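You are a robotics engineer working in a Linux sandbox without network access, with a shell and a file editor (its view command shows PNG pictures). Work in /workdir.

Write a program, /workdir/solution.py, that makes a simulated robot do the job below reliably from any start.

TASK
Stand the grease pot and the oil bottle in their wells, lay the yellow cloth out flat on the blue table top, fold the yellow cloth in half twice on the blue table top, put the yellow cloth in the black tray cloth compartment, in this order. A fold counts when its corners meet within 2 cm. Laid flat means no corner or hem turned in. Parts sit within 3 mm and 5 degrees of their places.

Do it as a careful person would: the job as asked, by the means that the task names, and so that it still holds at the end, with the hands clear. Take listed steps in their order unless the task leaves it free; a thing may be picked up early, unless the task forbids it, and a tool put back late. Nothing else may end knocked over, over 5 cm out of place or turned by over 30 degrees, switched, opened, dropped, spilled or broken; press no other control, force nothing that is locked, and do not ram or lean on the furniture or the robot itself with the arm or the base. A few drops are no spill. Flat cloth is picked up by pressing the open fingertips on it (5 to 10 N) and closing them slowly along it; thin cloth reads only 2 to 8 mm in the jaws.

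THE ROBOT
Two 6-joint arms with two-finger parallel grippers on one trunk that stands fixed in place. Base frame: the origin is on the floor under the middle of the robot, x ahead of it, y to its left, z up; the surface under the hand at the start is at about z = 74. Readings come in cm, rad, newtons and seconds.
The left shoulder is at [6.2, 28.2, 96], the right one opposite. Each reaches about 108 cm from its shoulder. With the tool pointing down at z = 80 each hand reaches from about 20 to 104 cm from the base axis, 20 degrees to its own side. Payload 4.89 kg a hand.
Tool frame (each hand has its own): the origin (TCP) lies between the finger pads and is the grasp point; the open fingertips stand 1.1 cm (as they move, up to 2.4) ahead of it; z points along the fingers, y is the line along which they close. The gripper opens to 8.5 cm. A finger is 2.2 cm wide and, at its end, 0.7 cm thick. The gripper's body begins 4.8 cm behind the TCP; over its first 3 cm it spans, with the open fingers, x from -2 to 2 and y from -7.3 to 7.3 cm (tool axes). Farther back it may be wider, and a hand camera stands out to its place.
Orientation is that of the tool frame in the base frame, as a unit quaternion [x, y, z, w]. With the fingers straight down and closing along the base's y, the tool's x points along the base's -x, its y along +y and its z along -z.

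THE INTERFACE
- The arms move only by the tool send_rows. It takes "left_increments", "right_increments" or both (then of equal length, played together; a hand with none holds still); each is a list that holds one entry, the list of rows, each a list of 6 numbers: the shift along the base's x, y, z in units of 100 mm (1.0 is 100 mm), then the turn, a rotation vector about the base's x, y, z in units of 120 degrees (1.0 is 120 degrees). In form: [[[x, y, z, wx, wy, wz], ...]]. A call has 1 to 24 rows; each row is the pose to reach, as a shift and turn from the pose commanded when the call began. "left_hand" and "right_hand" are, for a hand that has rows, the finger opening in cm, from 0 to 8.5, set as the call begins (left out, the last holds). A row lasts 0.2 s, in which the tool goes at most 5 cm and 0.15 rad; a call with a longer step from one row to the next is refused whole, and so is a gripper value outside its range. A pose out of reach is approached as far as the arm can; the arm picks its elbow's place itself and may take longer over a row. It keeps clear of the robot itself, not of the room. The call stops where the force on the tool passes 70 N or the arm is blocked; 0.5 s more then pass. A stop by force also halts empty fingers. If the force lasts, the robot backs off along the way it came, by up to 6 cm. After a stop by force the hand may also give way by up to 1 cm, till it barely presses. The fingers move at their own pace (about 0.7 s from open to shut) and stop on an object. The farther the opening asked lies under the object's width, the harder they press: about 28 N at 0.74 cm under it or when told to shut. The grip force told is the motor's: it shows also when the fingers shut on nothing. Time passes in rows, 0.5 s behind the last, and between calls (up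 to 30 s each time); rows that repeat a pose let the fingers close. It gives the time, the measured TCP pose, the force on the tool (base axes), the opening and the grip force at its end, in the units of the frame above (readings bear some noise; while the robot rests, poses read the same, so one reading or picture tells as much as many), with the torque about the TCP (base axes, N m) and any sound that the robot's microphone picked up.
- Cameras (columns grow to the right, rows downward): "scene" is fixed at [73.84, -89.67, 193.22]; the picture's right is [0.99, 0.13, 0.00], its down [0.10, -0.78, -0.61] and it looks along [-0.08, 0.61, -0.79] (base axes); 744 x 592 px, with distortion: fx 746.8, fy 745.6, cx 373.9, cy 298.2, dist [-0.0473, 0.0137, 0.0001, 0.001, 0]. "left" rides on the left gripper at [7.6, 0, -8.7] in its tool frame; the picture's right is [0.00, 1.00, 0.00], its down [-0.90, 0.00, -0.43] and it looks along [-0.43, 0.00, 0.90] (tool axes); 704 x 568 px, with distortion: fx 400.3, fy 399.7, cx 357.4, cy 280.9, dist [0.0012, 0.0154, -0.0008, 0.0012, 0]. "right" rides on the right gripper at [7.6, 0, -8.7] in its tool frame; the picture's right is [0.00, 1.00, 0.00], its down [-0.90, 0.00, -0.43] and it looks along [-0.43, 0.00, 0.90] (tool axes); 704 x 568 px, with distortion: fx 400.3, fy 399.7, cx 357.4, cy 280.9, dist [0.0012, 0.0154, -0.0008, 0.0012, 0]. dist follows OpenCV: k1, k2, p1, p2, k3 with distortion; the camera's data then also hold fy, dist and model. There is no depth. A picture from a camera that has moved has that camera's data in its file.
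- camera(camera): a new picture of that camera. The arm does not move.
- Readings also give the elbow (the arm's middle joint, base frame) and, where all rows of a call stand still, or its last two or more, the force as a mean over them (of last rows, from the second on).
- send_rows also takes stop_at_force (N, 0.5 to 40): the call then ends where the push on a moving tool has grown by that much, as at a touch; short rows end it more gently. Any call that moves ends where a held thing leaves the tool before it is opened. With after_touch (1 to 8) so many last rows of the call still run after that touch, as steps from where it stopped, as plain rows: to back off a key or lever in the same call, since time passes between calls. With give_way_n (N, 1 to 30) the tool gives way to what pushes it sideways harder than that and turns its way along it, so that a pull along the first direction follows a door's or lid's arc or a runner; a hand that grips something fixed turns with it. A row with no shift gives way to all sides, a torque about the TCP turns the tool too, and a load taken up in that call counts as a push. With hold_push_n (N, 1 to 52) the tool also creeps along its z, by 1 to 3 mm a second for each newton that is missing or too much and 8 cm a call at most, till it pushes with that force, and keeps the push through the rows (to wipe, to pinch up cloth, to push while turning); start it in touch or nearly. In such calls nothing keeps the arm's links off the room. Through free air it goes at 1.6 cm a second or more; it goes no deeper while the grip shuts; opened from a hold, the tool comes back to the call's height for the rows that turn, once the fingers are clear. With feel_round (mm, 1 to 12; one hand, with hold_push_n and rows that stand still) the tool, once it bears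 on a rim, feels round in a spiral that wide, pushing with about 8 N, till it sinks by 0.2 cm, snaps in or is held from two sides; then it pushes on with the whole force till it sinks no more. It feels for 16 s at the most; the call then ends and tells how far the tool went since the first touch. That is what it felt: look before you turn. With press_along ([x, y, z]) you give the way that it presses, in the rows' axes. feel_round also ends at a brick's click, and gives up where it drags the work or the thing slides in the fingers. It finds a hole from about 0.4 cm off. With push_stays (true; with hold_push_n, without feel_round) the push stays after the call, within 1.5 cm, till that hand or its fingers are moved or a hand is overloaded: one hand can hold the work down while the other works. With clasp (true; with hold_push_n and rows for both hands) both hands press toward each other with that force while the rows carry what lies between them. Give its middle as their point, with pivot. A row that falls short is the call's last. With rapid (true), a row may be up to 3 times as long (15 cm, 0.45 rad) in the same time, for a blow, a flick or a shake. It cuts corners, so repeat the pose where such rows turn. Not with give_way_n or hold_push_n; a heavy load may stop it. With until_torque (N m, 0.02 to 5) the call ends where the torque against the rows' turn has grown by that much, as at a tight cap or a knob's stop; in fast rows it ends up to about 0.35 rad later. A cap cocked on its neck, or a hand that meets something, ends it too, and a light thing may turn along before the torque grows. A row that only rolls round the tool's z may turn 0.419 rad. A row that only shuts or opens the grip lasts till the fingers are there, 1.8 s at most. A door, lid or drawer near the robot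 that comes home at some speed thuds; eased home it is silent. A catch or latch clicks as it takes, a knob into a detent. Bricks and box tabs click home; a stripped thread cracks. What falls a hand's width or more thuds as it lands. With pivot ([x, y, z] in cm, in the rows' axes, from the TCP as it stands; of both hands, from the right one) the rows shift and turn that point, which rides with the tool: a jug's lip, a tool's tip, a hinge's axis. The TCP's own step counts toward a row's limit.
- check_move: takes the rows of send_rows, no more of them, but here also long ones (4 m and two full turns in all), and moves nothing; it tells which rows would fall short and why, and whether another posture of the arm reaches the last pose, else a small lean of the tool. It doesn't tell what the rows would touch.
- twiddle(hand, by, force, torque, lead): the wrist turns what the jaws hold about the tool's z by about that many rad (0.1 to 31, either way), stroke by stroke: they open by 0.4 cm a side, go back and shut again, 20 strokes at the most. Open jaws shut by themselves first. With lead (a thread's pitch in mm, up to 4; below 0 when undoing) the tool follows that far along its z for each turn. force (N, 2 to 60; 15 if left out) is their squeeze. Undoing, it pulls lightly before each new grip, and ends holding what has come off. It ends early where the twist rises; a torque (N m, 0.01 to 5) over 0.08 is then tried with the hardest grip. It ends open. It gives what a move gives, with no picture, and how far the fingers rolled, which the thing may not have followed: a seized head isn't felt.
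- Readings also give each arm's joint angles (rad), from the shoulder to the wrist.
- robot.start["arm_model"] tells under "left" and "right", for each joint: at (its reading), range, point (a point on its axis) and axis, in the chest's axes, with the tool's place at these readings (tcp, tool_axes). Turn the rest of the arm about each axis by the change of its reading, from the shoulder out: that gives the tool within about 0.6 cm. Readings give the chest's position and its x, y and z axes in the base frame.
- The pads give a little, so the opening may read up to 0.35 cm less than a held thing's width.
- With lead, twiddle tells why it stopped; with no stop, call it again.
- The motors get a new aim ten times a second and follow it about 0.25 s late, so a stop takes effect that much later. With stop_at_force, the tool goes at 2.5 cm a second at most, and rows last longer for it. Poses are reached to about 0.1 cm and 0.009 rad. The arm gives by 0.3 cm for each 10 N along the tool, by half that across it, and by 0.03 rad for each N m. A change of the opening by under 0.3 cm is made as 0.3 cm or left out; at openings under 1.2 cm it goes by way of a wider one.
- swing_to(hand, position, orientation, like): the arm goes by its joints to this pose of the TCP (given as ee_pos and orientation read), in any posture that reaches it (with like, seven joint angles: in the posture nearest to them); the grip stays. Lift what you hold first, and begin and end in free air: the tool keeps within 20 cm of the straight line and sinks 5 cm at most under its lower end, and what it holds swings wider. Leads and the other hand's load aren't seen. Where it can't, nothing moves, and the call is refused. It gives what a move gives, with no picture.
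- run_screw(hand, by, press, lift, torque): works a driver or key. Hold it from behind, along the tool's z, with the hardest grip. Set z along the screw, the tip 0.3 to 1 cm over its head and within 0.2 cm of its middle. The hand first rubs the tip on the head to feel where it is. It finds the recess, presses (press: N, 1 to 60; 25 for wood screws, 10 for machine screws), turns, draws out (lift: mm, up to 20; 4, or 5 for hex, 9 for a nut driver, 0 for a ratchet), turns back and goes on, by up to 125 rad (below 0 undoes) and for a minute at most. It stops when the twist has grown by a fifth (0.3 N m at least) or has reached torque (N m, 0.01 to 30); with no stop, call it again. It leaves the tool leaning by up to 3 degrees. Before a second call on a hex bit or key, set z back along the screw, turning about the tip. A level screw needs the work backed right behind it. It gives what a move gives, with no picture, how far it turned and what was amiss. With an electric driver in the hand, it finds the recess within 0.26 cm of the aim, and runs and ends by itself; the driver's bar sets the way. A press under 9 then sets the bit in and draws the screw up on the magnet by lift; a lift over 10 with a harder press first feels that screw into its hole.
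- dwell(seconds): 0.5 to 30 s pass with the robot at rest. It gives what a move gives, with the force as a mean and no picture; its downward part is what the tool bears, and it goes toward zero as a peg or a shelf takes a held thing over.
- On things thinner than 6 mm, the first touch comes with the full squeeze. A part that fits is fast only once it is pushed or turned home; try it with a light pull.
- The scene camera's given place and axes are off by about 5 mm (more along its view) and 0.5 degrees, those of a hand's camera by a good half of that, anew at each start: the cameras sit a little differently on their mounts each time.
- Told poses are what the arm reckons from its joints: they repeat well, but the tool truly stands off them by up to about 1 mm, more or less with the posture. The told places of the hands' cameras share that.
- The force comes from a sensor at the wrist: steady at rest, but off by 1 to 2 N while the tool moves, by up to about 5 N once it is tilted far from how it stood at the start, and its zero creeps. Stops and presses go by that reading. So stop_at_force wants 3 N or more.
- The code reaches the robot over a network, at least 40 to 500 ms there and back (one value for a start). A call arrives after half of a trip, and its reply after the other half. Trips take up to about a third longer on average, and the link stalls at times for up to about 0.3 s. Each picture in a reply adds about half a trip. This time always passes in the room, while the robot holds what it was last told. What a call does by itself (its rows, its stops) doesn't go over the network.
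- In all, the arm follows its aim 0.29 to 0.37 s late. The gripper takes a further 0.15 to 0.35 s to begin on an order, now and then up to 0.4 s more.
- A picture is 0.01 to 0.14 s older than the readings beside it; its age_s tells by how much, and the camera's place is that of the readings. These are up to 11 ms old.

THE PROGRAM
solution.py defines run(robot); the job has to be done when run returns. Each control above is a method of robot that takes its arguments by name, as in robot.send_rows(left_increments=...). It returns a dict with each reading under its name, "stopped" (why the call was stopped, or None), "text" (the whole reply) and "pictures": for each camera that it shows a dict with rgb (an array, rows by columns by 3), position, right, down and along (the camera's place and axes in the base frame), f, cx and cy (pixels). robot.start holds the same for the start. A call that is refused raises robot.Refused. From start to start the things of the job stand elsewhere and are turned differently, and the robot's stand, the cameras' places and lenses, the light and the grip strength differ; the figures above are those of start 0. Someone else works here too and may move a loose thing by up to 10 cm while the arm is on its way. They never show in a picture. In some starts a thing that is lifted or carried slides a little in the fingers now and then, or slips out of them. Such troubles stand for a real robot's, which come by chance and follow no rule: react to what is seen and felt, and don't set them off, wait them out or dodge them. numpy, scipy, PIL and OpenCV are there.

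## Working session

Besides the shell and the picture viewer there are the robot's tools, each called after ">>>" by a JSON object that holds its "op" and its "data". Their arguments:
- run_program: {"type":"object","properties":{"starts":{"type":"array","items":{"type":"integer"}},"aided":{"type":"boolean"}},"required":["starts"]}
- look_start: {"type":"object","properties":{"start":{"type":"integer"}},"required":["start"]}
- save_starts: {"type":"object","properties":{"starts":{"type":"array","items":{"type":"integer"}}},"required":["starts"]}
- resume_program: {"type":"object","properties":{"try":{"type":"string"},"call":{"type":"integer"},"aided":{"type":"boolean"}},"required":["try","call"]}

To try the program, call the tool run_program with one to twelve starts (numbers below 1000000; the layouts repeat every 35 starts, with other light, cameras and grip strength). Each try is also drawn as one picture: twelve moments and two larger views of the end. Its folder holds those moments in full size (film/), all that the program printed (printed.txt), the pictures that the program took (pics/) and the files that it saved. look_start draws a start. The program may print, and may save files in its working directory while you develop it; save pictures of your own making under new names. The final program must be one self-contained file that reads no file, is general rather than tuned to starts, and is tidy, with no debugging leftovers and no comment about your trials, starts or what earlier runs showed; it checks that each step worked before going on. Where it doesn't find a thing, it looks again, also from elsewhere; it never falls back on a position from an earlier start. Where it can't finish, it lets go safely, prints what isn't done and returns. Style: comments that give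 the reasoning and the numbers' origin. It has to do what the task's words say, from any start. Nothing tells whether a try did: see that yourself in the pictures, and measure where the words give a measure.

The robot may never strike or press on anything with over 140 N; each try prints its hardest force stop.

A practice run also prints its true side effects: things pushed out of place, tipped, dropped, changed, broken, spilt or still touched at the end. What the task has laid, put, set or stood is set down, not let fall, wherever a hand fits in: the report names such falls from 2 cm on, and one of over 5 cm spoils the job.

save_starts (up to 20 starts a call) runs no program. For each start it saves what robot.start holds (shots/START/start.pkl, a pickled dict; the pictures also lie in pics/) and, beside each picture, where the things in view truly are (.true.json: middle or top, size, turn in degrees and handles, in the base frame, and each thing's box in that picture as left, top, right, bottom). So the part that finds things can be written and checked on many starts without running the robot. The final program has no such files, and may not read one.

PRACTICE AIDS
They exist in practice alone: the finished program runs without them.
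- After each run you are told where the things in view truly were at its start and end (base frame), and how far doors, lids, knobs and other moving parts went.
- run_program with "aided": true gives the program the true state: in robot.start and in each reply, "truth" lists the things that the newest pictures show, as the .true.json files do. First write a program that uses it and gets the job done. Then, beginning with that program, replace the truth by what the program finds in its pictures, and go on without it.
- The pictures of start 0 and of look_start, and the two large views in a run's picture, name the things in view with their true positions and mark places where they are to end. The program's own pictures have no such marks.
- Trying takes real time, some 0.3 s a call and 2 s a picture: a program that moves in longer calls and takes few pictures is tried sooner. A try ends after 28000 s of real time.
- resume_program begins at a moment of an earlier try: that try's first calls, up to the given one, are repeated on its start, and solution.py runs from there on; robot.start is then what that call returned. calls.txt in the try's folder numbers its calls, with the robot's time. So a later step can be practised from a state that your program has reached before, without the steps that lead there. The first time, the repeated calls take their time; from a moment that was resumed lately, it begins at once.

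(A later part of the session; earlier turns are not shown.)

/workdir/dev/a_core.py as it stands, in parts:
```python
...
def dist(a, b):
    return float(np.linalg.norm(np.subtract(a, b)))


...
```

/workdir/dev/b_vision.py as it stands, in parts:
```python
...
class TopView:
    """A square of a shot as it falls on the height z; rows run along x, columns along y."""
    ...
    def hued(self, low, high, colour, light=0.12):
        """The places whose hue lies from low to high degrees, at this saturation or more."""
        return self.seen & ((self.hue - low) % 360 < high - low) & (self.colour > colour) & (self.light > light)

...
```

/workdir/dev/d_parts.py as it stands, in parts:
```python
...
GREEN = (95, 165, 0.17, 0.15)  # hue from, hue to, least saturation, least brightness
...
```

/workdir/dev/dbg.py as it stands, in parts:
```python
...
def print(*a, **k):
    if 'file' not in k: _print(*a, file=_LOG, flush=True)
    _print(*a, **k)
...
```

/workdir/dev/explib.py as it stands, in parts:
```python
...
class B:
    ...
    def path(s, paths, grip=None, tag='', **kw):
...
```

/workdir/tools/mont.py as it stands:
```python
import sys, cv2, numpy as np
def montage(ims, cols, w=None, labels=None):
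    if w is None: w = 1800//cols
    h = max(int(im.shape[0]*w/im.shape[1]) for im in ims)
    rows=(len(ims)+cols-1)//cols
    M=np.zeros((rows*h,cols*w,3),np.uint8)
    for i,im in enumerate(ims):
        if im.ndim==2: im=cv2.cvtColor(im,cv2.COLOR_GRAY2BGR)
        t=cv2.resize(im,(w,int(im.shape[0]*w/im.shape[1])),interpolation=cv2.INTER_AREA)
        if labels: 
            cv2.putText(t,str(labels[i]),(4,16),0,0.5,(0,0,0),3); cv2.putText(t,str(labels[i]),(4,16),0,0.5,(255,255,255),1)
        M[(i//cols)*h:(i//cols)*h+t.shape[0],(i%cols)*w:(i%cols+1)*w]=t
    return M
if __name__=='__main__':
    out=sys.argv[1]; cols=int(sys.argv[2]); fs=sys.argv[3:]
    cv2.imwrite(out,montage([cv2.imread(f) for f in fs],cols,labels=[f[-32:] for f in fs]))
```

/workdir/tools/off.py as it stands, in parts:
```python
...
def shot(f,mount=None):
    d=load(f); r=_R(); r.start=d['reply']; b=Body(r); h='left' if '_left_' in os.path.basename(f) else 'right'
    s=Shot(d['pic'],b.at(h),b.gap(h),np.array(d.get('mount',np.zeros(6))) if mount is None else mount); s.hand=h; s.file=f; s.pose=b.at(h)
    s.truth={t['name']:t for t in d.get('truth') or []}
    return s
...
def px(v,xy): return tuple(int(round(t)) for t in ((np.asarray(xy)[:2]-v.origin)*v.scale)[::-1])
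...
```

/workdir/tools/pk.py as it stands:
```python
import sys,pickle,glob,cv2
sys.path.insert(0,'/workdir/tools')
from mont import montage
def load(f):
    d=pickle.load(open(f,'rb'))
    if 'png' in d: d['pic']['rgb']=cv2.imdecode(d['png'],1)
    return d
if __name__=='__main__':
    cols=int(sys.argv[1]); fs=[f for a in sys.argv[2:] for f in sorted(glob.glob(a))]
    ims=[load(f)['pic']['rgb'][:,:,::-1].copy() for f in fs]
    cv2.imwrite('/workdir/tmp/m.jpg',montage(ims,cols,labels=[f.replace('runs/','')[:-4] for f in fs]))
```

```bash
cd /workdir && cat dev/f_fold.py dev/z_main.py dev/dbg.py dev/t_one.py dev/r16.py
```

```text
# ---------------------------------------------------------------------------
# Folding. One side of the cloth is pinched up, carried over in an arc and laid
# on the other side, whose corners the hands look at on the way.
# ---------------------------------------------------------------------------

HALF = CLOTH_SIDE / 2
LAYER = 0.125  # what each layer adds to the height at which the outline is seen


class Halving(NamedTuple):
    """One of the two folds."""
    way: np.ndarray
    layers: int     # afterwards
    pinches: tuple
    least: float    # what the jaws read at least when they hold all the layers
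    lag: float      # by how much the lower half is still the longer when the hands look, if it is to end even
    limit: float    # how far apart the corners may lie


# The corners are to meet within 2 cm, and the height of the layers takes up part of that.
FIRST = Halving(-AHEAD, 2, (PLAIN, LEANING, SCOOP), EMPTY, 0.8, 1.3)
SECOND = Halving(-left_of(AHEAD), 4, (SCOOP,) * 3, 0.3, 2.4, 1.6)


class Carry(NamedTuple):
    """One place on the side that is carried over."""
    start: np.ndarray   # where the edge is pinched
    goal: np.ndarray    # where that place is to lie
    corner: np.ndarray  # next to the goal; the hand looks at it on the way
    aside: np.ndarray   # along the side, towards that corner
    length: float       # of the edge that is halved there


class Fold(NamedTuple):
    carries: dict  # by hand
    grips: dict
    way: np.ndarray
    lean: float    # of the fingers as they let go

    def releases(self, shifts=None):
        """Where the hands let go, if the goals have moved by shifts."""
        places, starts = [], [grip.poses()[1][:2] for grip in self.grips.values()]
        for (hand, carry), start in zip(self.carries.items(), starts):
            places.append(carry.goal + ((start - carry.start) @ carry.aside) * carry.aside
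                          - self.grips[hand].pinches[0].holds() * self.way + (shifts[hand] if shifts else 0))
        # A hem that is pulled taut between two hands would spring back when let go.
        excess = max(dist(places[0], places[-1]) - dist(starts[0], starts[-1]) + 0.1, 0) * unit(places[-1] - places[0])
        return dict(zip(self.carries, (places[0] + excess / 2, places[-1] - excess / 2)))

    def arcs(self, shifts=None):
        """The poses from grip to release. The cloth hangs straight under the fingers, so that it drags nothing along."""
        arcs, low = {}, release_height(self.lean)
        for hand, release in self.releases(shifts).items():
            grip = self.grips[hand].poses()[1]
            top = dist(grip[:2], release) / 2 - 1.5
            stations = [(0.02, 1.8, 0), (0.2, 0.45 * top, 0), (0.46, top, 0), (0.55, top - 0.5, 0.2),
                        (0.8, low + 0.4 * (top - low), 0.8), (0.88, low + 0.24 * (top - low), 0.9), (1, low, 1)]
            arcs[hand] = [within_reach(hand, pose(grip[:2] + share * (release - grip[:2]), TABLE_Z + z, grip[3],
                                                  -leaning * self.lean * self.way)) for share, z, leaning in stations]
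        return arcs


def carries_for(cloth, halving):
    """The long side is taken by its ends, where a corner that hung free would curl under.

    The doubled cloth is stiff enough to be carried by its middle, which leaves its corners uncreased.
    Seen along the second fold's way, these corners are on the right.
    """
    right_goal, left_goal, left, right = Quadrangle(cloth).facing(halving.way)
    aside = unit(right + right_goal - left - left_goal)
    if halving is SECOND:
        return [Carry((right + left - 0.4 * aside) / 2, (right_goal + left_goal) / 2, right_goal, aside, dist(right, right_goal))]
    return [Carry(start - 1.3 * out, goal - 1.3 * out, goal, out, dist(start, goal))
            for start, goal, out in ((right, right_goal, aside), (left, left_goal, -aside))]


def plan_fold(bench, carries, pinches):
    """Which hand takes which place, and how. Leaning at the pinch is bad, and leaning at the release is good."""
    way, plans = unit(sum(carry.goal - carry.start for carry in carries)), []
    for hands, turns, lean in itertools.product(itertools.permutations(HANDS, len(carries)),
                                                itertools.product((-1, 0, 1), repeat=len(carries)), LEANS):
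        grips = {hand: Grip(hand, carry.start, way, -carry.aside, closing_along(way, turn * np.pi), pinches)
                 for hand, carry, turn in zip(hands, carries, turns)}
        fold = Fold(dict(zip(hands, carries)), grips, way, lean)
        if passable(bench, {hand: grip.poses() for hand, grip in grips.items()}, 0) and passable(bench, fold.arcs(), 0.5):
            plans.append((sum(6 * abs(grip.poses()[0][4:] @ grip.along) + fold.arcs()[hand][-1][4:] @ way
                              + (towards(grip.yaw) @ grip.along < 0) for hand, grip in grips.items()), fold))
    if not plans:
        raise Trouble("the cloth lies out of reach for folding")
    fold = min(plans, key=lambda plan: plan[0])[1]
    log('FOLD plan', list(fold.grips), fold.lean, [g.poses()[0][3:].round(2).tolist() for g in fold.grips.values()], [a[-1][4:].round(2).tolist() for a in fold.arcs().values()])  # DEV
    return fold


def shift_of(shot, carry, way, lag):
    """How far the release has to move. What the shot does not show counts as being in place.

    The pinch drags the cloth along, which shows in the two hems at the corner. And it may have
    taken up less cloth than was meant; then the crease lies too far from that corner.
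    """
    axes = np.array([way, carry.aside])

    def rim(z):
        view = TopView(shot, carry.corner - HALF / 2 * way, 30, z, 15)
        cloth = cv2.morphologyEx(view.yellow().astype(np.uint8), cv2.MORPH_OPEN, disc(2))
        edge = (cloth > cv2.erode(cloth, disc(1))) & (cv2.erode(view.seen.astype(np.uint8), disc(4)) > 0)
        return (view.places[edge] - carry.corner) @ axes.T

    def line(offsets, k, near, within):
        found = offsets[(np.abs(offsets[:, k] - near) < within) & (np.abs(offsets[:, 1 - k] - shift[1 - k] + 2.8) < 1.5), k]
        return np.median(found) if len(found) > 15 else near

    shift, hems = np.zeros(2), rim(CLOTH_Z + 0.1)
    for k in (0, 1, 0):
        shift[k] = line(hems, k, 0, 2.5)
    lower = shift[0] - line(rim(TABLE_Z + 0.8), 0, shift[0] - HALF - 0.8, 4)
    log('SHIFT', shift.round(2), round(2 * lower - carry.length, 2))  # DEV
    return shift @ axes + np.clip(2 * lower - carry.length - lag, 0, 2.2) * way


def carry_over(bench, fold, lag):
    body = bench.body
    body.carry({hand: poses[:-1] for hand, poses in fold.arcs().items()}, speed=1.5)
    arcs = fold.arcs({hand: shift_of(bench.shoot(hand), carry, fold.way, lag) for hand, carry in fold.carries.items()})
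    body.carry({hand: poses[-1:] for hand, poses in arcs.items()}, speed=1)
    log('HELD', [(body.gap(h), body.force(h).round(1).tolist()) for h in fold.grips])  # DEV
    let_go_of_hem(body, list(fold.grips), fold.way)


def find_folded(bench, near, layers, floor=TABLE_Z):
    return find_cloth(bench, near, 38, floor + LAYER * layers)


def is_folded(cloth, layers):
    """Whether the outline is about the rectangle that so many layers make, with no flap turned back on it."""
    if not is_neat(cloth):
        return False
    quad = Quadrangle(cloth)
    excess = np.sort(quad.sides) - [HALF, HALF, 4 * HALF / layers, 4 * HALF / layers]
    log('FOLDED?', layers, excess.round(1), quad.missing.round(1), quad.dents.round(1), 'ridges', len(ridges_of(cloth, 1)), len(ridges_of(cloth, 3.5)))  # DEV
    return np.abs(excess).max() < 1.8 and quad.missing.max() < 1.5 and quad.dents.max() < 1.2 and len(ridges_of(cloth, 3.5)) < 100


def stagger(view, corner, out, along):
    """Next to the corner, how far the innermost edge that shows lies behind the outline.

    A layer's edge is a thin line of shade or light, several times as sharp as the cloth's grain.
    """
    shade = np.log(view.rgb[..., :2].sum(axis=2) + 0.05)
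    fine, coarse = (gaussian_filter(shade, np.where(np.abs(out) > 0.7, across, 5)) for across in (0.7, 2.5))
    depth, aside = (corner - view.places) @ out, (corner - view.places) @ along
    sharp, near = np.abs(fine - coarse), (depth < 4.5) & (np.abs(aside - 3) < 2.2)
    sharp = near & (sharp > max(0.006, 4.5 * np.median(sharp[(depth > 3.5) & (aside > 1.5)])))
    _, labels, stats, _ = cv2.connectedComponentsWithStats(cv2.dilate(sharp.astype(np.uint8), disc(1)))
    lines = sharp & (stats[labels, cv2.CC_STAT_WIDTH if abs(out[0]) > 0.7 else cv2.CC_STAT_HEIGHT] > 1.5 * view.scale)
    cloth = cv2.morphologyEx(view.yellow().astype(np.uint8), cv2.MORPH_OPEN, disc(2)) > 0
    strips = [near & (np.abs(aside - place) < 0.15) for place in np.arange(1.0, 2.7, 0.4)]
    return np.median([depth[lines & strip].max(initial=-9) - depth[cloth & strip].min(initial=9) for strip in strips]) - 0.25


def corners_apart(bench, cloth, halving, k):
    """How far the corners at the k-th end of the open side lie apart: along the fold's way, and across it.

    An upper layer that ends short shows its edge in a close view. One that overhangs hides the others,
    but makes the outline longer by half as much, or wider by as much.
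    """
    corners = Quadrangle(cloth).facing(halving.way)
    axes = np.array([unit(corners[k] - corners[3 - k]), unit(corners[k] - corners[k ^ 1])])
    shot = bench.look(bench.nearer(corners[k]), corners[k], 20, heading(-axes.sum(0)))
    view = TopView(shot, corners[k] - 2 * axes.sum(0), 9, cloth.view.z, 20)
    short = [stagger(view, corners[k], *pair) for pair in (axes, axes[::-1])]
    over = [2 * (dist(corners[k], corners[3 - k]) - HALF - 0.2), dist(corners[k], corners[k ^ 1]) - 4 * HALF / halving.layers - 0.5]
    log('APART', halving.layers, k, np.round(short, 1), np.round(over, 1), true_apart(corners[k], axes))  # DEV
    return np.max([short, over, (0, 0)], axis=0)


def settle_fold(bench, cloth, halving, limit):
    """Smooths the hem where the pinches have turned it up, till the corners meet within limit; gives the outline."""
    way, layers = halving.way, halving.layers
    report(f'carried{layers}', cloth)  # DEV
    apart = dict.fromkeys((0, 1) if halving is FIRST else (0,), np.zeros(2))
    for round_ in range(3):
        if not is_neat(cloth):
            break
        corners = Quadrangle(cloth).facing(way)
        for k, (short, _) in apart.items():
            out, along = unit(corners[k] - corners[3 - k]), unit(corners[k ^ 1] - corners[k])
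            if halving is FIRST:
                smooth(bench, corners[k] + 1.05 * along, out, 3.8 + max(short - 1, 0))
            else:
                press_down(bench, corners[k] + (HALF / 2, 2, 4.5)[round_] * along, out)
        cloth = find_folded(bench, cloth.middle, layers)
        report(f'smoothed{layers}', cloth)  # DEV
        if is_folded(cloth, layers):
            apart = {k: corners_apart(bench, cloth, halving, k) for k in apart}
            apart = {k: gaps for k, gaps in apart.items() if np.linalg.norm(gaps) > limit}
            if not apart:
                return cloth
    if DEV.get('lenient') and is_neat(cloth): log('REJECT', layers); return cloth  # DEV
    raise Trouble("the corners of a fold do not meet")


def fold_in_half(bench, cloth, halving):
    """Gives the outline afterwards."""
    for _ in range(3):
        carries = carries_for(cloth, halving)
        fold = plan_fold(bench, carries, halving.pinches)
        idle = {hand: PARK[hand] for hand in HANDS if hand not in fold.grips and dist(bench.body.at(hand), PARK[hand]) > 1}
        if idle:
            bench.travel(idle)
        grips = take(bench, cloth, fold.grips, halving.least)
        if grips:
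            carry_over(bench, fold._replace(grips=grips), halving.lag)
            return settle_fold(bench, find_folded(bench, cloth.middle + HALF / 2 * fold.way, halving.layers), halving, halving.limit)
        cloth = find_folded(bench, cloth.middle, halving.layers // 2)
        if not (unevenness(cloth) <= 1 if halving is FIRST else is_folded(cloth, 2)):
            break
    raise Trouble("the cloth cannot be pinched up for a fold")


# ---------------------------------------------------------------------------
# Putting the packet away. Pinched from above it would open, so one hand pins
# it while the other slides a finger under its folded edge, the nose; by that
# it is drawn over the tray's wall.
# ---------------------------------------------------------------------------

BITE = 3.6  # how far the fingers reach over and under the nose


def take_by_nose(bench, cloth):
    """Grips the packet's nose with the left hand; gives the way in which the nose points, or None."""
    body, gap, pin_gap = bench.body, 3.0, 5.0
    quad = Quadrangle(cloth)
    corners = quad.facing(bench.tray.axes[1])
    out = -left_of(unit(corners[1] - corners[0]))
    offsets = cloth.outline - quad.middle
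    nose = quad.middle + out * np.max(offsets[np.abs(offsets @ left_of(out)) < 1.5] @ out)

    def wedge(inside, z=TABLE_Z, aside=0.0):
        """The pose with the lower finger's outer edge so far under the nose, at height z."""
        reach, short = gap / 2 + 0.7, tips_short(gap)
        return pose(nose + aside * left_of(out) - (inside + reach * np.cos(lean) + short * np.sin(lean)) * out,
                    z + reach * np.sin(lean) - short * np.cos(lean), closing_along(out, 0), -lean * out)

    for lean in (0.85, 0.8, 0.75, 0.7):  # as flat as leaves the wrist clear of the bottle
        pin = within_reach("right", pose(nose - 6 * out, TABLE_Z, closing_along(left_of(out), heading(out)), (1.15 - lean) * out))
        if passable(bench, {"left": [wedge(-2), wedge(BITE)], "right": [pin, pin]}, 0.4):
            break
    else:
        raise Trouble("the folded cloth lies out of reach")
    if not hover(bench, cloth, {"right": raised(pin, 10), "left": wedge(-4, TABLE_Z + 8)}, {"right": pin_gap, "left": gap}):
        return None
    body.move({"right": raised(pin, 3 - tips_short(pin_gap))})
    body.move({"right": raised(pin, -1.5)}, speed=0.5, stop_at_force=4)
    body.stay(["right"], 2, hold_push_n=4, push_stays=True)
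    body.move({"left": wedge(-2, TABLE_Z + 1)})
    body.move({"left": wedge(-2, TABLE_Z - 1)}, speed=0.5, stop_at_force=3)
    z = body.at("left")[2] - wedge(-2, 0)[2] + 0.05
    # Sawing from side to side, the finger works its way under the nose instead of pushing it.
    body.follow({"left": [wedge(-2, z)] + [wedge(inside, z, 0.9 * (-1)**k * (0 < k < 12))
                                           for k, inside in enumerate(np.linspace(-0.7, BITE, 13))]}, speed=0.5)
    body.set_jaws({"left": 1.5})
    body.set_jaws({"left": 0})
    log('WEDGED', lean, body.gap('left'), body.squeeze('left'))  # DEV
    body.follow(bench.ways_to({"right": PARK["right"]})[0])
    if holding(body, ["left"]):
        return out
    let_go_of_nose(body, out)
    return None


def let_go_of_nose(body, out):
    body.set_jaws({"left": 2.5})
    off = body.at("left") + [*(1.5 * out), 0.5, 0, 0, 0]
    backwards = np.r_[-axes_of(off)[:, 2], 0, 0, 0]
    body.follow({"left": [off, off + 5 * backwards, raised(off + 6 * backwards, 5)]}, speed=1)


def draw_into_tray(bench, out):
    """Draws the packet by its raised nose over the wall, with its open corners trailing, and lets go."""
    body, across, tail = bench.body, bench.tray.axes[1], HALF - BITE
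    start = body.at("left")
    flat = np.linalg.norm(start[4:])
    stations = [(-4, 5, flat), (tail - 1, 5, flat), (tail + 1, 4.5, flat - 0.05), (tail + 2.85, 1.9, 0.7)]  # past the wall, height, lean
    way = [start + [*(0.3 * out), 1.5, 0, 0, 0], pose(start[:2] + 3 * out, TABLE_Z + 5, start[3], start[4:])]
    way += [pose(bench.tray.point((0, TRAY_LOW[1] + past)), TABLE_Z + z, closing_along(across, start[3]), -lean * across)
            for past, z, lean in stations]
    body.carry({"left": way}, speed=1)
    let_go_of_nose(body, across)


def put_away(bench, cloth):
    for _ in range(3):
        for part in PARTS:  # measures anew where they and the tray stand
            in_well(bench, bench.nearer(bench.tray.origin), part)
        cloth = find_folded(bench, cloth.middle, 4)
        if not is_folded(cloth, 4):
            break
        out = take_by_nose(bench, cloth)
        if out is not None:
            draw_into_tray(bench, out)
            bench.find_tray(bench.nearer(bench.tray.origin))
            cloth = find_folded(bench, bench.tray.origin, 4, TRAY_FLOOR + 0.3)  # the draw has loosened the layers
            log('IN TRAY', bench.tray.local(cloth.outline).min(0).round(1), bench.tray.local(cloth.outline).max(0).round(1)); stack('end')  # DEV
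            if (is_folded(cloth, 4) and bench.tray.inside(cloth.outline).min() > -0.2
                    and np.linalg.norm(corners_apart(bench, cloth, SECOND, 0)) < SECOND.limit + 0.15):
                return
            break
    raise Trouble("the cloth does not come to lie folded in its compartment")


# ---------------------------------------------------------------------------
# The job
# ---------------------------------------------------------------------------

CLOTH_STEPS = ("lay the cloth out flat", "fold the cloth twice", "put the cloth in its compartment")
ATTEMPTS = 5


def hands_off(bench):
    """Sets down whatever is held, lets go, and takes the hands away."""
    body = bench.body
    loaded = [hand for hand in holding(body) if body.squeeze(hand) > 5]
    if loaded:
        body.move({hand: raised(body.at(hand), TABLE_Z + 1 - body.at(hand)[2]) for hand in loaded}, speed=0.5, stop_at_force=4)
    body.set_jaws({hand: body.gap(hand) + 1.5 for hand in HANDS})
    bench.travel(PARK)


def see_to_cloth(bench, undone):
    """Lays the cloth out, folds it and puts it away. What has gone wrong on the way is mended by starting over."""
    for attempt in range(ATTEMPTS):
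        undone[:] = CLOTH_STEPS
        try:
            cloth = lay_flat(bench, anew=attempt > 0)
            log('FLAT DONE'); order_of(cloth)  # DEV
            undone.pop(0)
            for halving in (FIRST, SECOND):
                cloth = fold_in_half(bench, cloth, halving)
            undone.pop(0)
            put_away(bench, cloth)
            undone.pop(0)
            return
        except Trouble as trouble:
            print(f"Attempt {attempt + 1} at the cloth has failed: {trouble}.")
            hands_off(bench)


def run(robot):
    bench, parts_undone, cloth_undone = Bench(Body(robot)), list(PARTS), list(CLOTH_STEPS)
    DEV['bench'] = bench  # DEV
    try:
        bench.calibrate()
        for part in PARTS:
            stand_in_well(bench, part)
            parts_undone.remove(part)
        log('PARTS DONE')  # DEV
        see_to_cloth(bench, cloth_undone)
        hand = bench.nearer(bench.tray.origin)
        parts_undone = [part for part in PARTS if not any(in_well(bench, hand, part, yaw) for yaw in (0, -1.3, 1.3))]
        for part in list(parts_undone):
            stand_in_well(bench, part)
            parts_undone.remove(part)
    except (Trouble, robot.Refused) as trouble:
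        print(f"Stopped: {trouble}.")
    try:
        hands_off(bench)
    except (Trouble, robot.Refused) as trouble:
        print(f"The hands could not be parked: {trouble}.")
    undone = [f"stand the {part.name} in its well" for part in parts_undone] + cloth_undone
    print("Not done: " + "; ".join(undone) + "." if undone else "The job is done.")
# ---- development only -------------------------------------------------------
import os, pickle, time
_T0 = time.time(); _N = [0]; TRUTH = {}; DEV = {}
def START(): return int(os.getcwd().split('start')[-1].split('_')[0])
def _remember(reply):
    for t in reply.get('truth') or []: TRUTH[t['name']] = t
def cloth_truth():
    c = TRUTH.get('yellow cloth')
    return None if c is None else (c['own_corners'], c['lies_open'], c['top_z'])
def corner_gaps():
    c = np.array(TRUTH['yellow cloth']['own_corners'])
    return {f'{i}{j}': round(dist(c[i], c[j]), 1) for i in range(4) for j in range(i + 1, 4)}
_LOG = open('log.txt', 'w')
def log(*a): print(*a, file=_LOG, flush=True)
_print = print
def print(*a, **k):
    if 'file' not in k: _print(*a, file=_LOG, flush=True)
    _print(*a, **k)
_send, _picture = Body.send, Body.picture
def send(self, rows, jaws=None, **options):
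    _send(self, rows, jaws, **options)
    L = self.readings; _N[0] += 1
    s = ' | '.join(f"{h[0]} {np.round(self.at(h), 2).tolist()} F{L[h+'_contact_force']} g{L[h+'_finger_gap']}/{L[h+'_grasp_force']}" for h in rows)
    log(f"   #{_N[0]} [{time.time()-_T0:5.0f}] t={L['time_s']} n={len(next(iter(rows.values())))} {jaws or ''} {options or ''} {s}", (L['stopped'] or '')[:110])
    extra = [l for l in L['text'].split('\n') if not l.startswith(('time_s', 'left_', 'right_', 'chest', 'left joints', 'right joints', 'truth')) and l.strip() and l != L['stopped']]
    extra = [l for l in extra if not l.startswith('stops so far')]
    if extra: log('      TEXT:', ' / '.join(extra)[:500])
def picture(self, camera, tag=''):
    r = self.robot.camera(camera=camera); _N[0] += 1
    TRUTH.pop('yellow cloth', None); _remember(r)
    P = r['pictures'][camera]
    rec = dict(pic={k: v for k, v in P.items() if k != 'rgb'}, png=cv2.imencode('.png', np.asarray(P['rgb'], np.uint8))[1], truth=r.get('truth'), reply={k: v for k, v in self.readings.items() if k not in ('pictures', 'truth', 'text')})
    if 'bench' in DEV and camera in HANDS: rec['mount'] = DEV['bench'].mounts[camera]; rec['bench'] = dict(low=DEV['bench'].low, high=DEV['bench'].high, tray=DEV['bench'].tray and vars(DEV['bench'].tray))
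    if not tag:
        import inspect
        tag = '-'.join(f.function for f in inspect.stack()[1:5] if f.function not in ('shoot', 'look', 'view', 'run', '<module>', '<dictcomp>', '<listcomp>'))
    pickle.dump(rec, open(f'p{_N[0]:03d}_{camera}_{tag}.pkl', 'wb'))
    log(f'   #{_N[0]} PIC {camera} {tag}', cloth_truth() or '')
    return P
Body.send, Body.picture = send, picture
def nearest_own(xy):
    c = cloth_truth()
    if c is None: return None
    d = [dist(p[:2], xy) for p in c[0]]; k = int(np.argmin(d))
    return f'{k}:{d[k]:.1f}'
def restore(robot, run):
    "the bench as it was in an earlier try"
    import glob
    body = Body(robot); body.readings = robot.dwell(seconds=0.5); bench = Bench(body); DEV['bench'] = bench
    for h in HANDS:
        d = pickle.load(open(sorted(glob.glob(f'/workdir/runs/{run}/p*_{h}_*.pkl'))[-1], 'rb')); bench.mounts[h] = d['mount']
    bench.low, bench.high = d['bench']['low'], d['bench']['high']; bench.tray = Tray(d['bench']['tray']['origin'], d['bench']['tray']['turn'])
    for p in PARTS: bench.posts[p.name] = (bench.tray.point(p.well), p.width / 2, TRAY_FLOOR + p.height)
    return bench
def stage(f, *a):
    try: return f(*a)
    except Exception:
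        import traceback; log(traceback.format_exc()); print('EXC', traceback.format_exc()[-90:])
def own_offsets(quad):
    "true corners against the fitted quadrangle: distance and height"
    if not cloth_truth(): return ''
    c = np.array(cloth_truth()[0]); out = []
    for q in quad:
        k = int(np.argmin(np.linalg.norm(c[:, :2] - q, axis=1))); out.append(f'{k}:{dist(c[k, :2], q):.1f}/{c[k, 2] - 74.1:.1f}')
    return ' '.join(out)
def stack(tag):
    if not cloth_truth(): return
    c = np.array(cloth_truth()[0]); m = c.mean(0); xy = max(dist(p[:2], q[:2]) for p in c for q in c)
    log('STACK', tag, '3d', max(corner_gaps().values()), 'xy', round(xy, 1), [(k, (c[k] - [m[0], m[1], 74.1]).round(1).tolist()) for k in DEV.get('order', range(4))])
def report(tag, cloth):
    log('RIDGE', tag, len(ridges_of(cloth, 1.2)), len(ridges_of(cloth, 2)))
    if not cloth_truth() or 'order' not in DEV: return
    c = np.array(cloth_truth()[0]); fr, fl, nl, nr = DEV['order']
    if tag.endswith('2'): log('FOLD1', tag, 'T-B', (c[fl] - c[nl]).round(1), (c[fr] - c[nr]).round(1), 'z', (c[[nl, nr], 2] - 74.1).round(1))
    else: stack(tag)
def order_of(cloth):
    if not cloth_truth(): return
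    c = np.array(cloth_truth()[0]); DEV['order'] = [int(np.argmin(np.linalg.norm(c[:, :2] - q, axis=1))) for q in Quadrangle(cloth).facing(np.array([1.0, 0]))]; return DEV['order']

def true_apart(corner, axes):
    if not cloth_truth(): return ''
    t = np.array(cloth_truth()[0]); t = t[np.linalg.norm(t[:, :2] - corner, axis=1) < 7]
    if not len(t): return 'none'
    return f"true {np.ptp((t[:, :2] - corner) @ axes.T, axis=0).round(1)} dz {np.ptp(t[:, 2]):.1f} 3d {max(dist(p, q) for p in t for q in t):.1f} n{len(t)}"
class Late(Exception): pass
_send2 = Body.send
def send2(self, *a, **k):
    if time.time() - _T0 > LIMIT: raise Late()
    _send2(self, *a, **k)
Body.send = send2
LIMIT = 1900; ATTEMPTS = 1; DEV['lenient'] = True
_run = run
def run(robot):
    try: _run(robot)
    except Late: pass
    except Exception:
        import traceback; log(traceback.format_exc()); print('EXC')
def run(robot):
    body = Body(robot); hand = 'left'
    def go():
        body.readings = robot.dwell(seconds=0.5); p = body.at(hand)
        body.stay([hand], 2, hold_push_n=8, feel_round=5, press_along=[0, 0, -1])
        print('moved', (body.at(hand) - p).round(2), body.force(hand), body.readings['stopped'], body.gap(hand))
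        print([l for l in body.readings['text'].split('\n') if not l.startswith(('time_s', 'left_', 'right_', 'chest', 'truth'))])
        body.set_jaws({hand: body.gap(hand) + 1}); body.move({hand: raised(body.at(hand), 15)}); body.picture(hand)
    stage(go)
```

```bash
cd /workdir && cat tmp/p1.py; cat tools/sum.sh; cat tools/off.py; ls runs | tail -20; tail -5 runs/065_start814/log.txt | cut -c1-250; cat runs/066*/printed.txt runs/067*/printed.txt | cut -c1-400
```

```text
exec(open('/workdir/tools/off.py').read())
ims=[];lab=[]
def add(f,xy,z,size):
    s=shot(glob.glob(f)[0]); v=TopView(s,xy,size,z,300/size); im=img(v); m=v.hued(*GREEN)
    ims.append(cv2.resize(s.rgb[:,:,::-1],(372,300))); ims.append(im.copy()); im[m]=(0,0,255); ims.append(im); lab.extend([os.path.basename(s.file)[:12]]*3)
    print(s.place, [(round(p.width,2),round(p.length,2),p.middle,p.whole) for p in v.patches(m,1)])
for n in (30,33): 
    for f in glob.glob(f'/workdir/runs/065_start815/p{n:03d}*'): add(f,(66.4,-3.7),79,12)
for n in (49,51):
    for f in glob.glob(f'/workdir/runs/065_start811/p{n:03d}*'): add(f,(63.1,29.7),76.1,16)
show(ims,6,w=300,labels=lab)
#!/bin/bash
# sum.sh RUN [EXTRA PATTERN]: the fold stages of a run
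for d in /workdir/runs/$1_*; do echo "== $(basename $d)"; awk -v x="${2:-^NONE}" '/^   #/{n=$1} /^VAR|^FOLD1|^STACK|^Attempt|^Stopped|^Not done|^The job|Error/||$0~x{if($0!~/pressed/)print n, $0} /^FLAT DONE/{print n, $0}' $d/log.txt | sed -E 's/\([0-3], \[/[/g; s/\]\)/]/g; s/\.0\b//g; s/, /,/g; s/  */ /g; s/-0\b([^.])/0\1/g; s/STACK |FOLD1 |T-B //g; s/Pinch//' | cut -c1-130; done
"offline: the program's parts, and saved pictures as Shots"
import sys,glob,pickle,os
sys.path.insert(0,'/workdir/tools')
from pk import load
from mont import montage
for _f in ('a_core','b_vision','c_bench','d_parts','e_cloth','f_fold'):
    if os.path.exists(f'/workdir/dev/{_f}.py'): exec(compile(open(f'/workdir/dev/{_f}.py').read(),_f,'exec'))
np.set_printoptions(precision=2,suppress=True,linewidth=200)
class _R: pass
def shot(f,mount=None):
    d=load(f); r=_R(); r.start=d['reply']; b=Body(r); h='left' if '_left_' in os.path.basename(f) else 'right'
    s=Shot(d['pic'],b.at(h),b.gap(h),np.array(d.get('mount',np.zeros(6))) if mount is None else mount); s.hand=h; s.file=f; s.pose=b.at(h)
    s.truth={t['name']:t for t in d.get('truth') or []}
    return s
def shots(g): return [shot(f) for f in sorted(glob.glob(g))]
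def runs(n): return sorted(glob.glob(f'/workdir/runs/{n}_*'),key=lambda d:int(d.split('start')[-1].split('_')[0]))
def img(v): return (np.clip(v.rgb[:,:,::-1],0,1)*255*np.where(v.seen,1,0.4)[...,None]).astype(np.uint8).copy()
def px(v,xy): return tuple(int(round(t)) for t in ((np.asarray(xy)[:2]-v.origin)*v.scale)[::-1])
def show(ims,cols,w=None,labels=None): cv2.imwrite('/workdir/tmp/m.jpg',montage(ims,cols,labels=labels or ['']*len(ims),**({'w':w} if w else {})))
TRUTH={}; DEV={}
def log(*a):
    if os.environ.get('V'): print('   ',*a)
def own_offsets(*a): return ''
def nearest_own(x): return None
def cloth_truth(): return None
def bench_of(f):
    d=load(f); b=Bench(None); b.low,b.high=d['bench']['low'],d['bench']['high']; t=d['bench']['tray']; b.tray=t and Tray(t['origin'],t['turn']); return b
def true_apart(*a): return ""
064_start737
064_start738
064_start739
064_start746
064_start772
064_start781
065_start810
065_start811
065_start812
065_start813
065_start814
065_start815
065_start816
065_start817
065_start818
065_start819
065_start820
065_start821
066_start812
067_start821
   #290 [ 1896] t=613.1 n=3 {'left': np.float64(6.03988582985407)} {'hold_push_n': 4} l [73.37, 3.69, 73.47, -0.78, 0.0, 0.0] F[-0.3, 0.2, 0.2] g6.12/0.1 
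   #291 [ 1899] t=614.5 n=3   l [73.39, 3.73, 78.46, -0.78, 0.0, -0.0] F[0.0, 0.7, -0.3] g6.12/0.0 
   #292 [ 1906] t=618.4 n=15 {'left': 8.5}  l [44.16, 8.63, 84.84, 0.79, 0.0, -0.0] F[-0.1, 0.5, 0.0] g8.53/0.2 | r [34.97, -52.0, 111.99, -0.3, -0.0, 0.0] F[0.4, -0.2, 0.1] g7.31/0.0 
   #293 PIC left tip_of-settle_tips ([[81.0, -3.1, 74.7], [77.7, -30.2, 74.2], [49.7, -32.0, 75.4], [50.8, -1.6, 74.9]], 0.93, 76.4)
TIP 2 inf 0.0 3:10.0/0.8
moved [ 0.21  0.13 -2.02 -0.01 -0.01 -0.  ] [-0.9  1.   1.4] stopped in row 2 (left hand): it sank and bears again, or is held from two sides; the commanded pose is now the measured one 4.12
["left joints allow a turn about the tool's z of: [4.712, -1.396]", 'the left tool went since the first touch: [0.07, 0.1, -1.83]', 'stopped in row 2 (left hand): it sank and bears again, or is held from two sides; the commanded pose is now the measured one']
moved [ 0.27  0.2  -1.99 -0.    0.01 -0.  ] [0.8 0.3 1.9] stopped in row 2 (left hand): it sank and bears again, or is held from two sides; the commanded pose is now the measured one 2.96
["left joints allow a turn about the tool's z of: [1.571, -4.363]", 'the left tool went since the first touch: [0.24, 0.19, -1.98]', 'stopped in row 2 (left hand): it sank and bears again, or is held from two sides; the commanded pose is now the measured one']
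```

```bash
cd /workdir && python3 tmp/p1.py; grep -v '^   #' runs/065_start815/log.txt | head -12 | cut -c1-200;  grep -v '^   #' runs/065_start811/log.txt | head -16 | cut -c1-300
```

```text
[65.97  1.28 98.23] [(4.36, 4.38, array([66.34, -3.63]), True)]
[65.38  4.09 92.24] [(4.12, 4.3, array([66.07, -2.67]), True)]
[ 60.67  32.13 103.88] [(2.62, 3.92, array([63.09, 30.34]), True), (1.45, 4.2, array([62.76, 27.56]), True)]
[ 59.86  19.88 103.85] [(2.96, 3.96, array([63.2 , 30.99]), True), (2.43, 4.19, array([62.8 , 27.77]), True)]
CALIB 10 [42.06 17.2 ] 0.0 0.12 [ 19.5 -42. ] [88.8 30.2]
PLAN grease pot right [-1.5  -1.57 -0.  ] [66.5 -3.9]
PART grease pot [66.33 -3.62] [66.07204349 -2.67173703] [66.4, -3.7, 76.7]
PLAN grease pot right [-1.5  -1.57 -0.  ] [66.5 -3.9]
PART grease pot [66.32 -3.61] [66.05284675 -2.66162364] [66.4, -3.7, 76.7]
PLAN grease pot right [-1.5  -1.57 -0.  ] [66.5 -3.9]
PART grease pot [66.33 -3.61] [66.0675395 -2.6533649] [66.4, -3.7, 76.7]
PLAN grease pot right [-1.5  -1.57 -0.  ] [66.5 -3.9]
PART grease pot [66.33 -3.61] [66.07374365 -2.63703431] [66.4, -3.7, 76.7]
PLAN grease pot right [-1.5  -1.57 -0.  ] [66.5 -3.9]
PART grease pot [66.33 -3.63] [66.04945632 -2.67654828] [66.4, -3.7, 76.7]
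PLAN grease pot right [-1.5  -1.57 -0.  ] [66.5 -3.9]
CALIB 10 [47.04 27.24] 0.001 0.1 [ 24.2 -33.8] [94.8 39.8]
PLAN grease pot left [1.5  1.57 0.3 ] [68.4 34.6]
PART grease pot [68.53 34.59] [68.50507296 34.54760329] [68.5, 34.6, 76.7]
LYING grease pot 0.72 (array([62.98340763, 29.76139146]), array([-0.11215253, -0.993691  ])) {'name': 'grease pot', 'centre': [63.1, 29.7, 76.1], 'size': [4.2, 4.2, 5.4], 'yaw': 171.0, 'tilt': 89, 'foot_top_z': [73.2, 78.9]}
LYING grease pot 0.61 (array([62.81674097, 28.26139146]), array([0.0707372 , 0.99749499])) {'name': 'grease pot', 'centre': [63.1, 29.7, 76.1], 'size': [4.2, 4.2, 5.4], 'yaw': 171.0, 'tilt': 89, 'foot_top_z': [73.2, 78.9]}
PLAN grease pot right [-0.   -1.57 -0.  ] [62.  25.8]
LYING grease pot 0.75 (array([63.16101313, 29.70502882]), array([-0.16167622, -0.98684386])) {'name': 'grease pot', 'centre': [63.1, 29.7, 76.1], 'size': [4.2, 4.2, 5.4], 'yaw': 171.0, 'tilt': 89, 'foot_top_z': [73.2, 78.9]}
LYING grease pot 0.6 (array([62.8276798 , 28.37169549]), array([0.0707372 , 0.99749499])) {'name': 'grease pot', 'centre': [63.1, 29.7, 76.1], 'size': [4.2, 4.2, 5.4], 'yaw': 171.0, 'tilt': 89, 'foot_top_z': [73.2, 78.9]}
PLAN grease pot right [-0.   -1.57 -0.  ] [62.  25.7]
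LYING grease pot 0.75 (array([63.16373074, 29.70512674]), array([-0.16167622, -0.98684386])) {'name': 'grease pot', 'centre': [63.1, 29.7, 76.1], 'size': [4.2, 4.2, 5.4], 'yaw': 171.0, 'tilt': 89, 'foot_top_z': [73.2, 78.9]}
LYING grease pot 0.62 (array([62.8303974, 28.3717934]), array([0.12050277, 0.99271299])) {'name': 'grease pot', 'centre': [63.1, 29.7, 76.1], 'size': [4.2, 4.2, 5.4], 'yaw': 171.0, 'tilt': 89, 'foot_top_z': [73.2, 78.9]}
PLAN grease pot right [-0.   -1.57 -0.  ] [62.  25.7]
LYING grease pot 0.73 (array([63.15645519, 29.71955813]), array([-0.16167622, -0.98684386])) {'name': 'grease pot', 'centre': [63.1, 29.7, 76.1], 'size': [4.2, 4.2, 5.4], 'yaw': 171.0, 'tilt': 89, 'foot_top_z': [73.2, 78.9]}
LYING grease pot 0.61 (array([62.82312186, 28.3862248 ]), array([0.0707372 , 0.99749499])) {'name': 'grease pot', 'centre': [63.1, 29.7, 76.1], 'size': [4.2, 4.2, 5.4], 'yaw': 171.0, 'tilt': 89, 'foot_top_z': [73.2, 78.9]}
PLAN grease pot right [-0.   -1.57 -0.  ] [62.  25.7]
LYING grease pot 0.74 (array([62.99689871, 29.71751893]), array([-0.16167622, -0.98684386])) {'name': 'grease pot', 'centre': [63.1, 29.7, 76.1], 'size': [4.2, 4.2, 5.4], 'yaw': 171.0, 'tilt': 89, 'foot_top_z': [73.2, 78.9]}
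```

View /workdir/tmp/m.jpg

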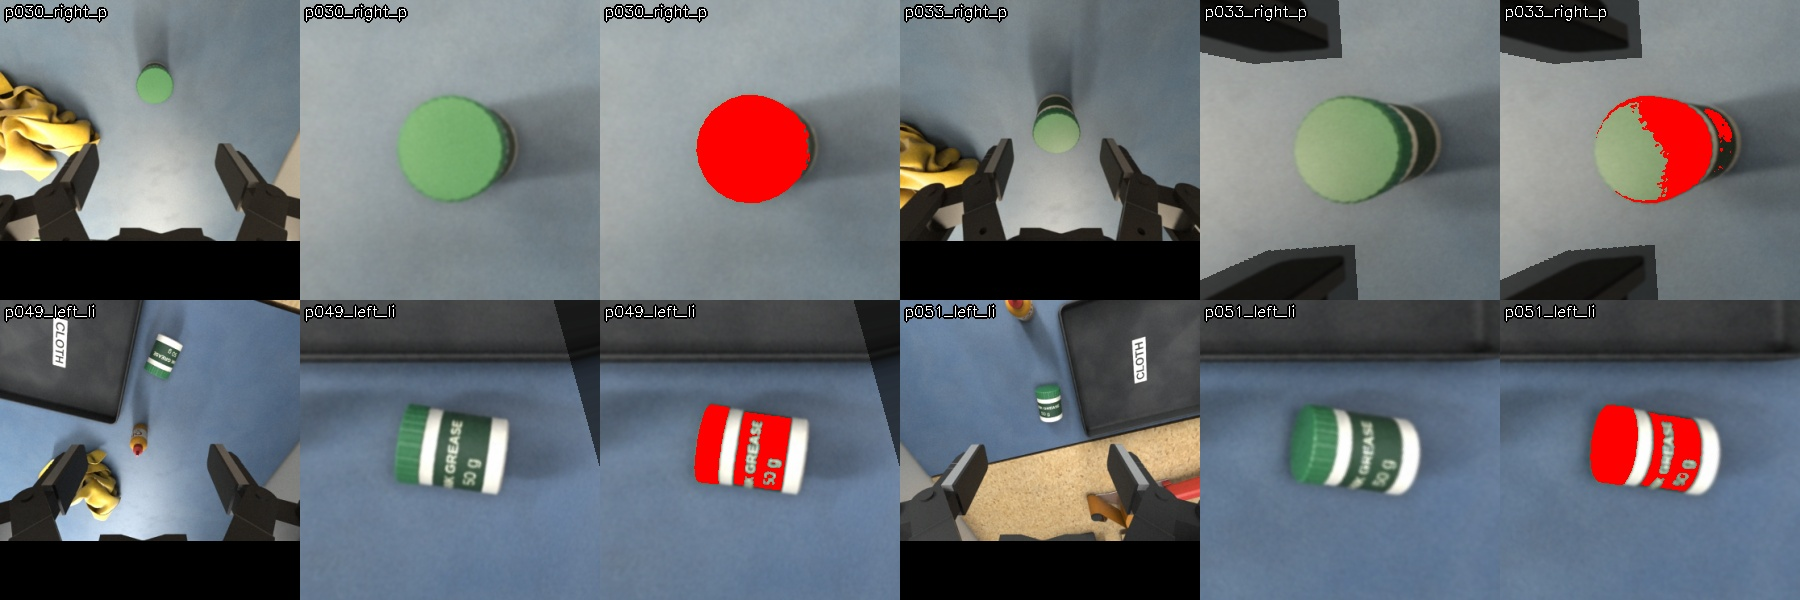

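```bash
cd /workdir && cat > tmp/p2.py <<'E'
exec(open('/workdir/tools/off.py').read())
f=glob.glob('/workdir/runs/065_start815/p033*')[0]
s=shot(f); v=TopView(s,(66.4,-3.7),12,79.4,25)
for dy in np.arange(-3,3.1,0.5):
    i,j=px(v,(66.4,-3.7+dy))[::-1]; print(dy, v.hue[i,j].round(), v.colour[i,j].round(2), v.light[i,j].round(2), v.rgb[i,j].round(2))
# all pot views: hue stats within lid, and ring round it
out=[]
for d in sorted(glob.glob('/workdir/runs/0[3-6]*')):
    for f in glob.glob(d+'/p*pick_up*'):
        try: s=shot(f)
        except Exception as e: continue
        t=s.truth.get('grease pot')
        if not t or t.get('tilt',0)>10: continue
        xy=np.array(t['centre'][:2]); z=t['centre'][2]+2.7
        if dist(s.place[:2],xy)>12: continue
        v=TopView(s,xy,10,z,10); r=np.linalg.norm(v.places-xy,axis=2); m=(r<1.7)&v.seen
        if m.sum()<300: continue
        ring=(r>3.8)&(r<5)&v.seen
        out.append((os.path.basename(d),os.path.basename(f)[:5],*np.percentile(v.hue[m],[2,98]).round(),np.percentile(v.colour[m],2).round(2), (v.hued(78,165,0.13,0.15)&ring).mean()/ring.mean(),(v.hued(*GREEN)&ring).mean()/ring.mean()))
print(len(out))
for o in sorted(out,key=lambda o:o[2])[:8]: print(o)
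print()
for o in sorted(out,key=lambda o:o[4])[:5]: print(o)
print()
for o in sorted(out,key=lambda o:-o[5])[:8]: print(o)
E
python3 tmp/p2.py 2>&1 | sed 's/np.float..//g'
```

```text
-3.0 86.0 0.02 0.64 [0.63 0.64 0.63]
-2.5 86.0 0.02 0.63 [0.62 0.63 0.62]
-2.0 99.0 0.09 0.63 [0.59 0.63 0.57]
-1.5 84.0 0.23 0.7 [0.63 0.7  0.54]
-1.0 89.0 0.24 0.69 [0.61 0.69 0.53]
-0.5 90.0 0.24 0.66 [0.58 0.66 0.5 ]
0.0 92.0 0.26 0.64 [0.55 0.64 0.47]
0.5 93.0 0.28 0.63 [0.54 0.63 0.46]
1.0 99.0 0.29 0.62 [0.5  0.62 0.44]
1.5 101.0 0.31 0.6 [0.47 0.6  0.42]
2.0 105.0 0.32 0.59 [0.45 0.59 0.4 ]
2.5 133.0 0.44 0.24 [0.14 0.24 0.16]
3.0 100.0 0.28 0.15 [0.12 0.15 0.11]
182
('065_start815', 'p033_', (83.0), (103.0), (0.23), (0.0), (0.0))
('065_start815', 'p046_', (83.0), (102.0), (0.23), (0.0), (0.0))
('065_start815', 'p098_', (83.0), (102.0), (0.23), (0.0), (0.0))
('065_start815', 'p059_', (83.0), (102.0), (0.23), (0.0), (0.0))
('065_start815', 'p150_', (83.0), (102.0), (0.23), (0.0), (0.0))
('065_start815', 'p072_', (83.0), (102.0), (0.23), (0.0), (0.0))
('065_start815', 'p085_', (83.0), (103.0), (0.23), (0.0), (0.0))
('065_start815', 'p111_', (83.0), (103.0), (0.23), (0.0), (0.0))

('052_start733', 'p032_', (106.0), (123.0), (0.13), (0.0), (0.0))
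('055_start733', 'p032_', (106.0), (123.0), (0.13), (0.00034818941504178273), (0.0))
('055_start733', 'p058_', (106.0), (123.0), (0.13), (0.002035968781812012), (0.0013573125212080082))
('055_start733', 'p071_', (106.0), (124.0), (0.13), (0.0017088174982911825), (0.0010252904989747093))
('055_start733', 'p084_', (107.0), (124.0), (0.14), (0.0023890784982935156), (0.0013651877133105804))

('052_start706', 'p049_', (142.0), (144.0), (0.48), (0.0550278414674091), (0.05306256141500163))
('052_start706', 'p033_', (142.0), (144.0), (0.47), (0.04927066450567261), (0.04927066450567261))
('052_start706', 'p108_', (142.0), (144.0), (0.48), (0.04885888781742205), (0.04725168756027001))
('055_start706', 'p033_', (142.0), (144.0), (0.47), (0.04410817772054089), (0.0437862202189311))
('065_start811', 'p033_', (138.0), (141.0), (0.44), (0.043137254901960784), (0.04183006535947713))
('055_start733', 'p084_', (107.0), (124.0), (0.14), (0.0023890784982935156), (0.0013651877133105804))
('055_start733', 'p058_', (106.0), (123.0), (0.13), (0.002035968781812012), (0.0013573125212080082))
('055_start733', 'p071_', (106.0), (124.0), (0.13), (0.0017088174982911825), (0.0010252904989747093))
```

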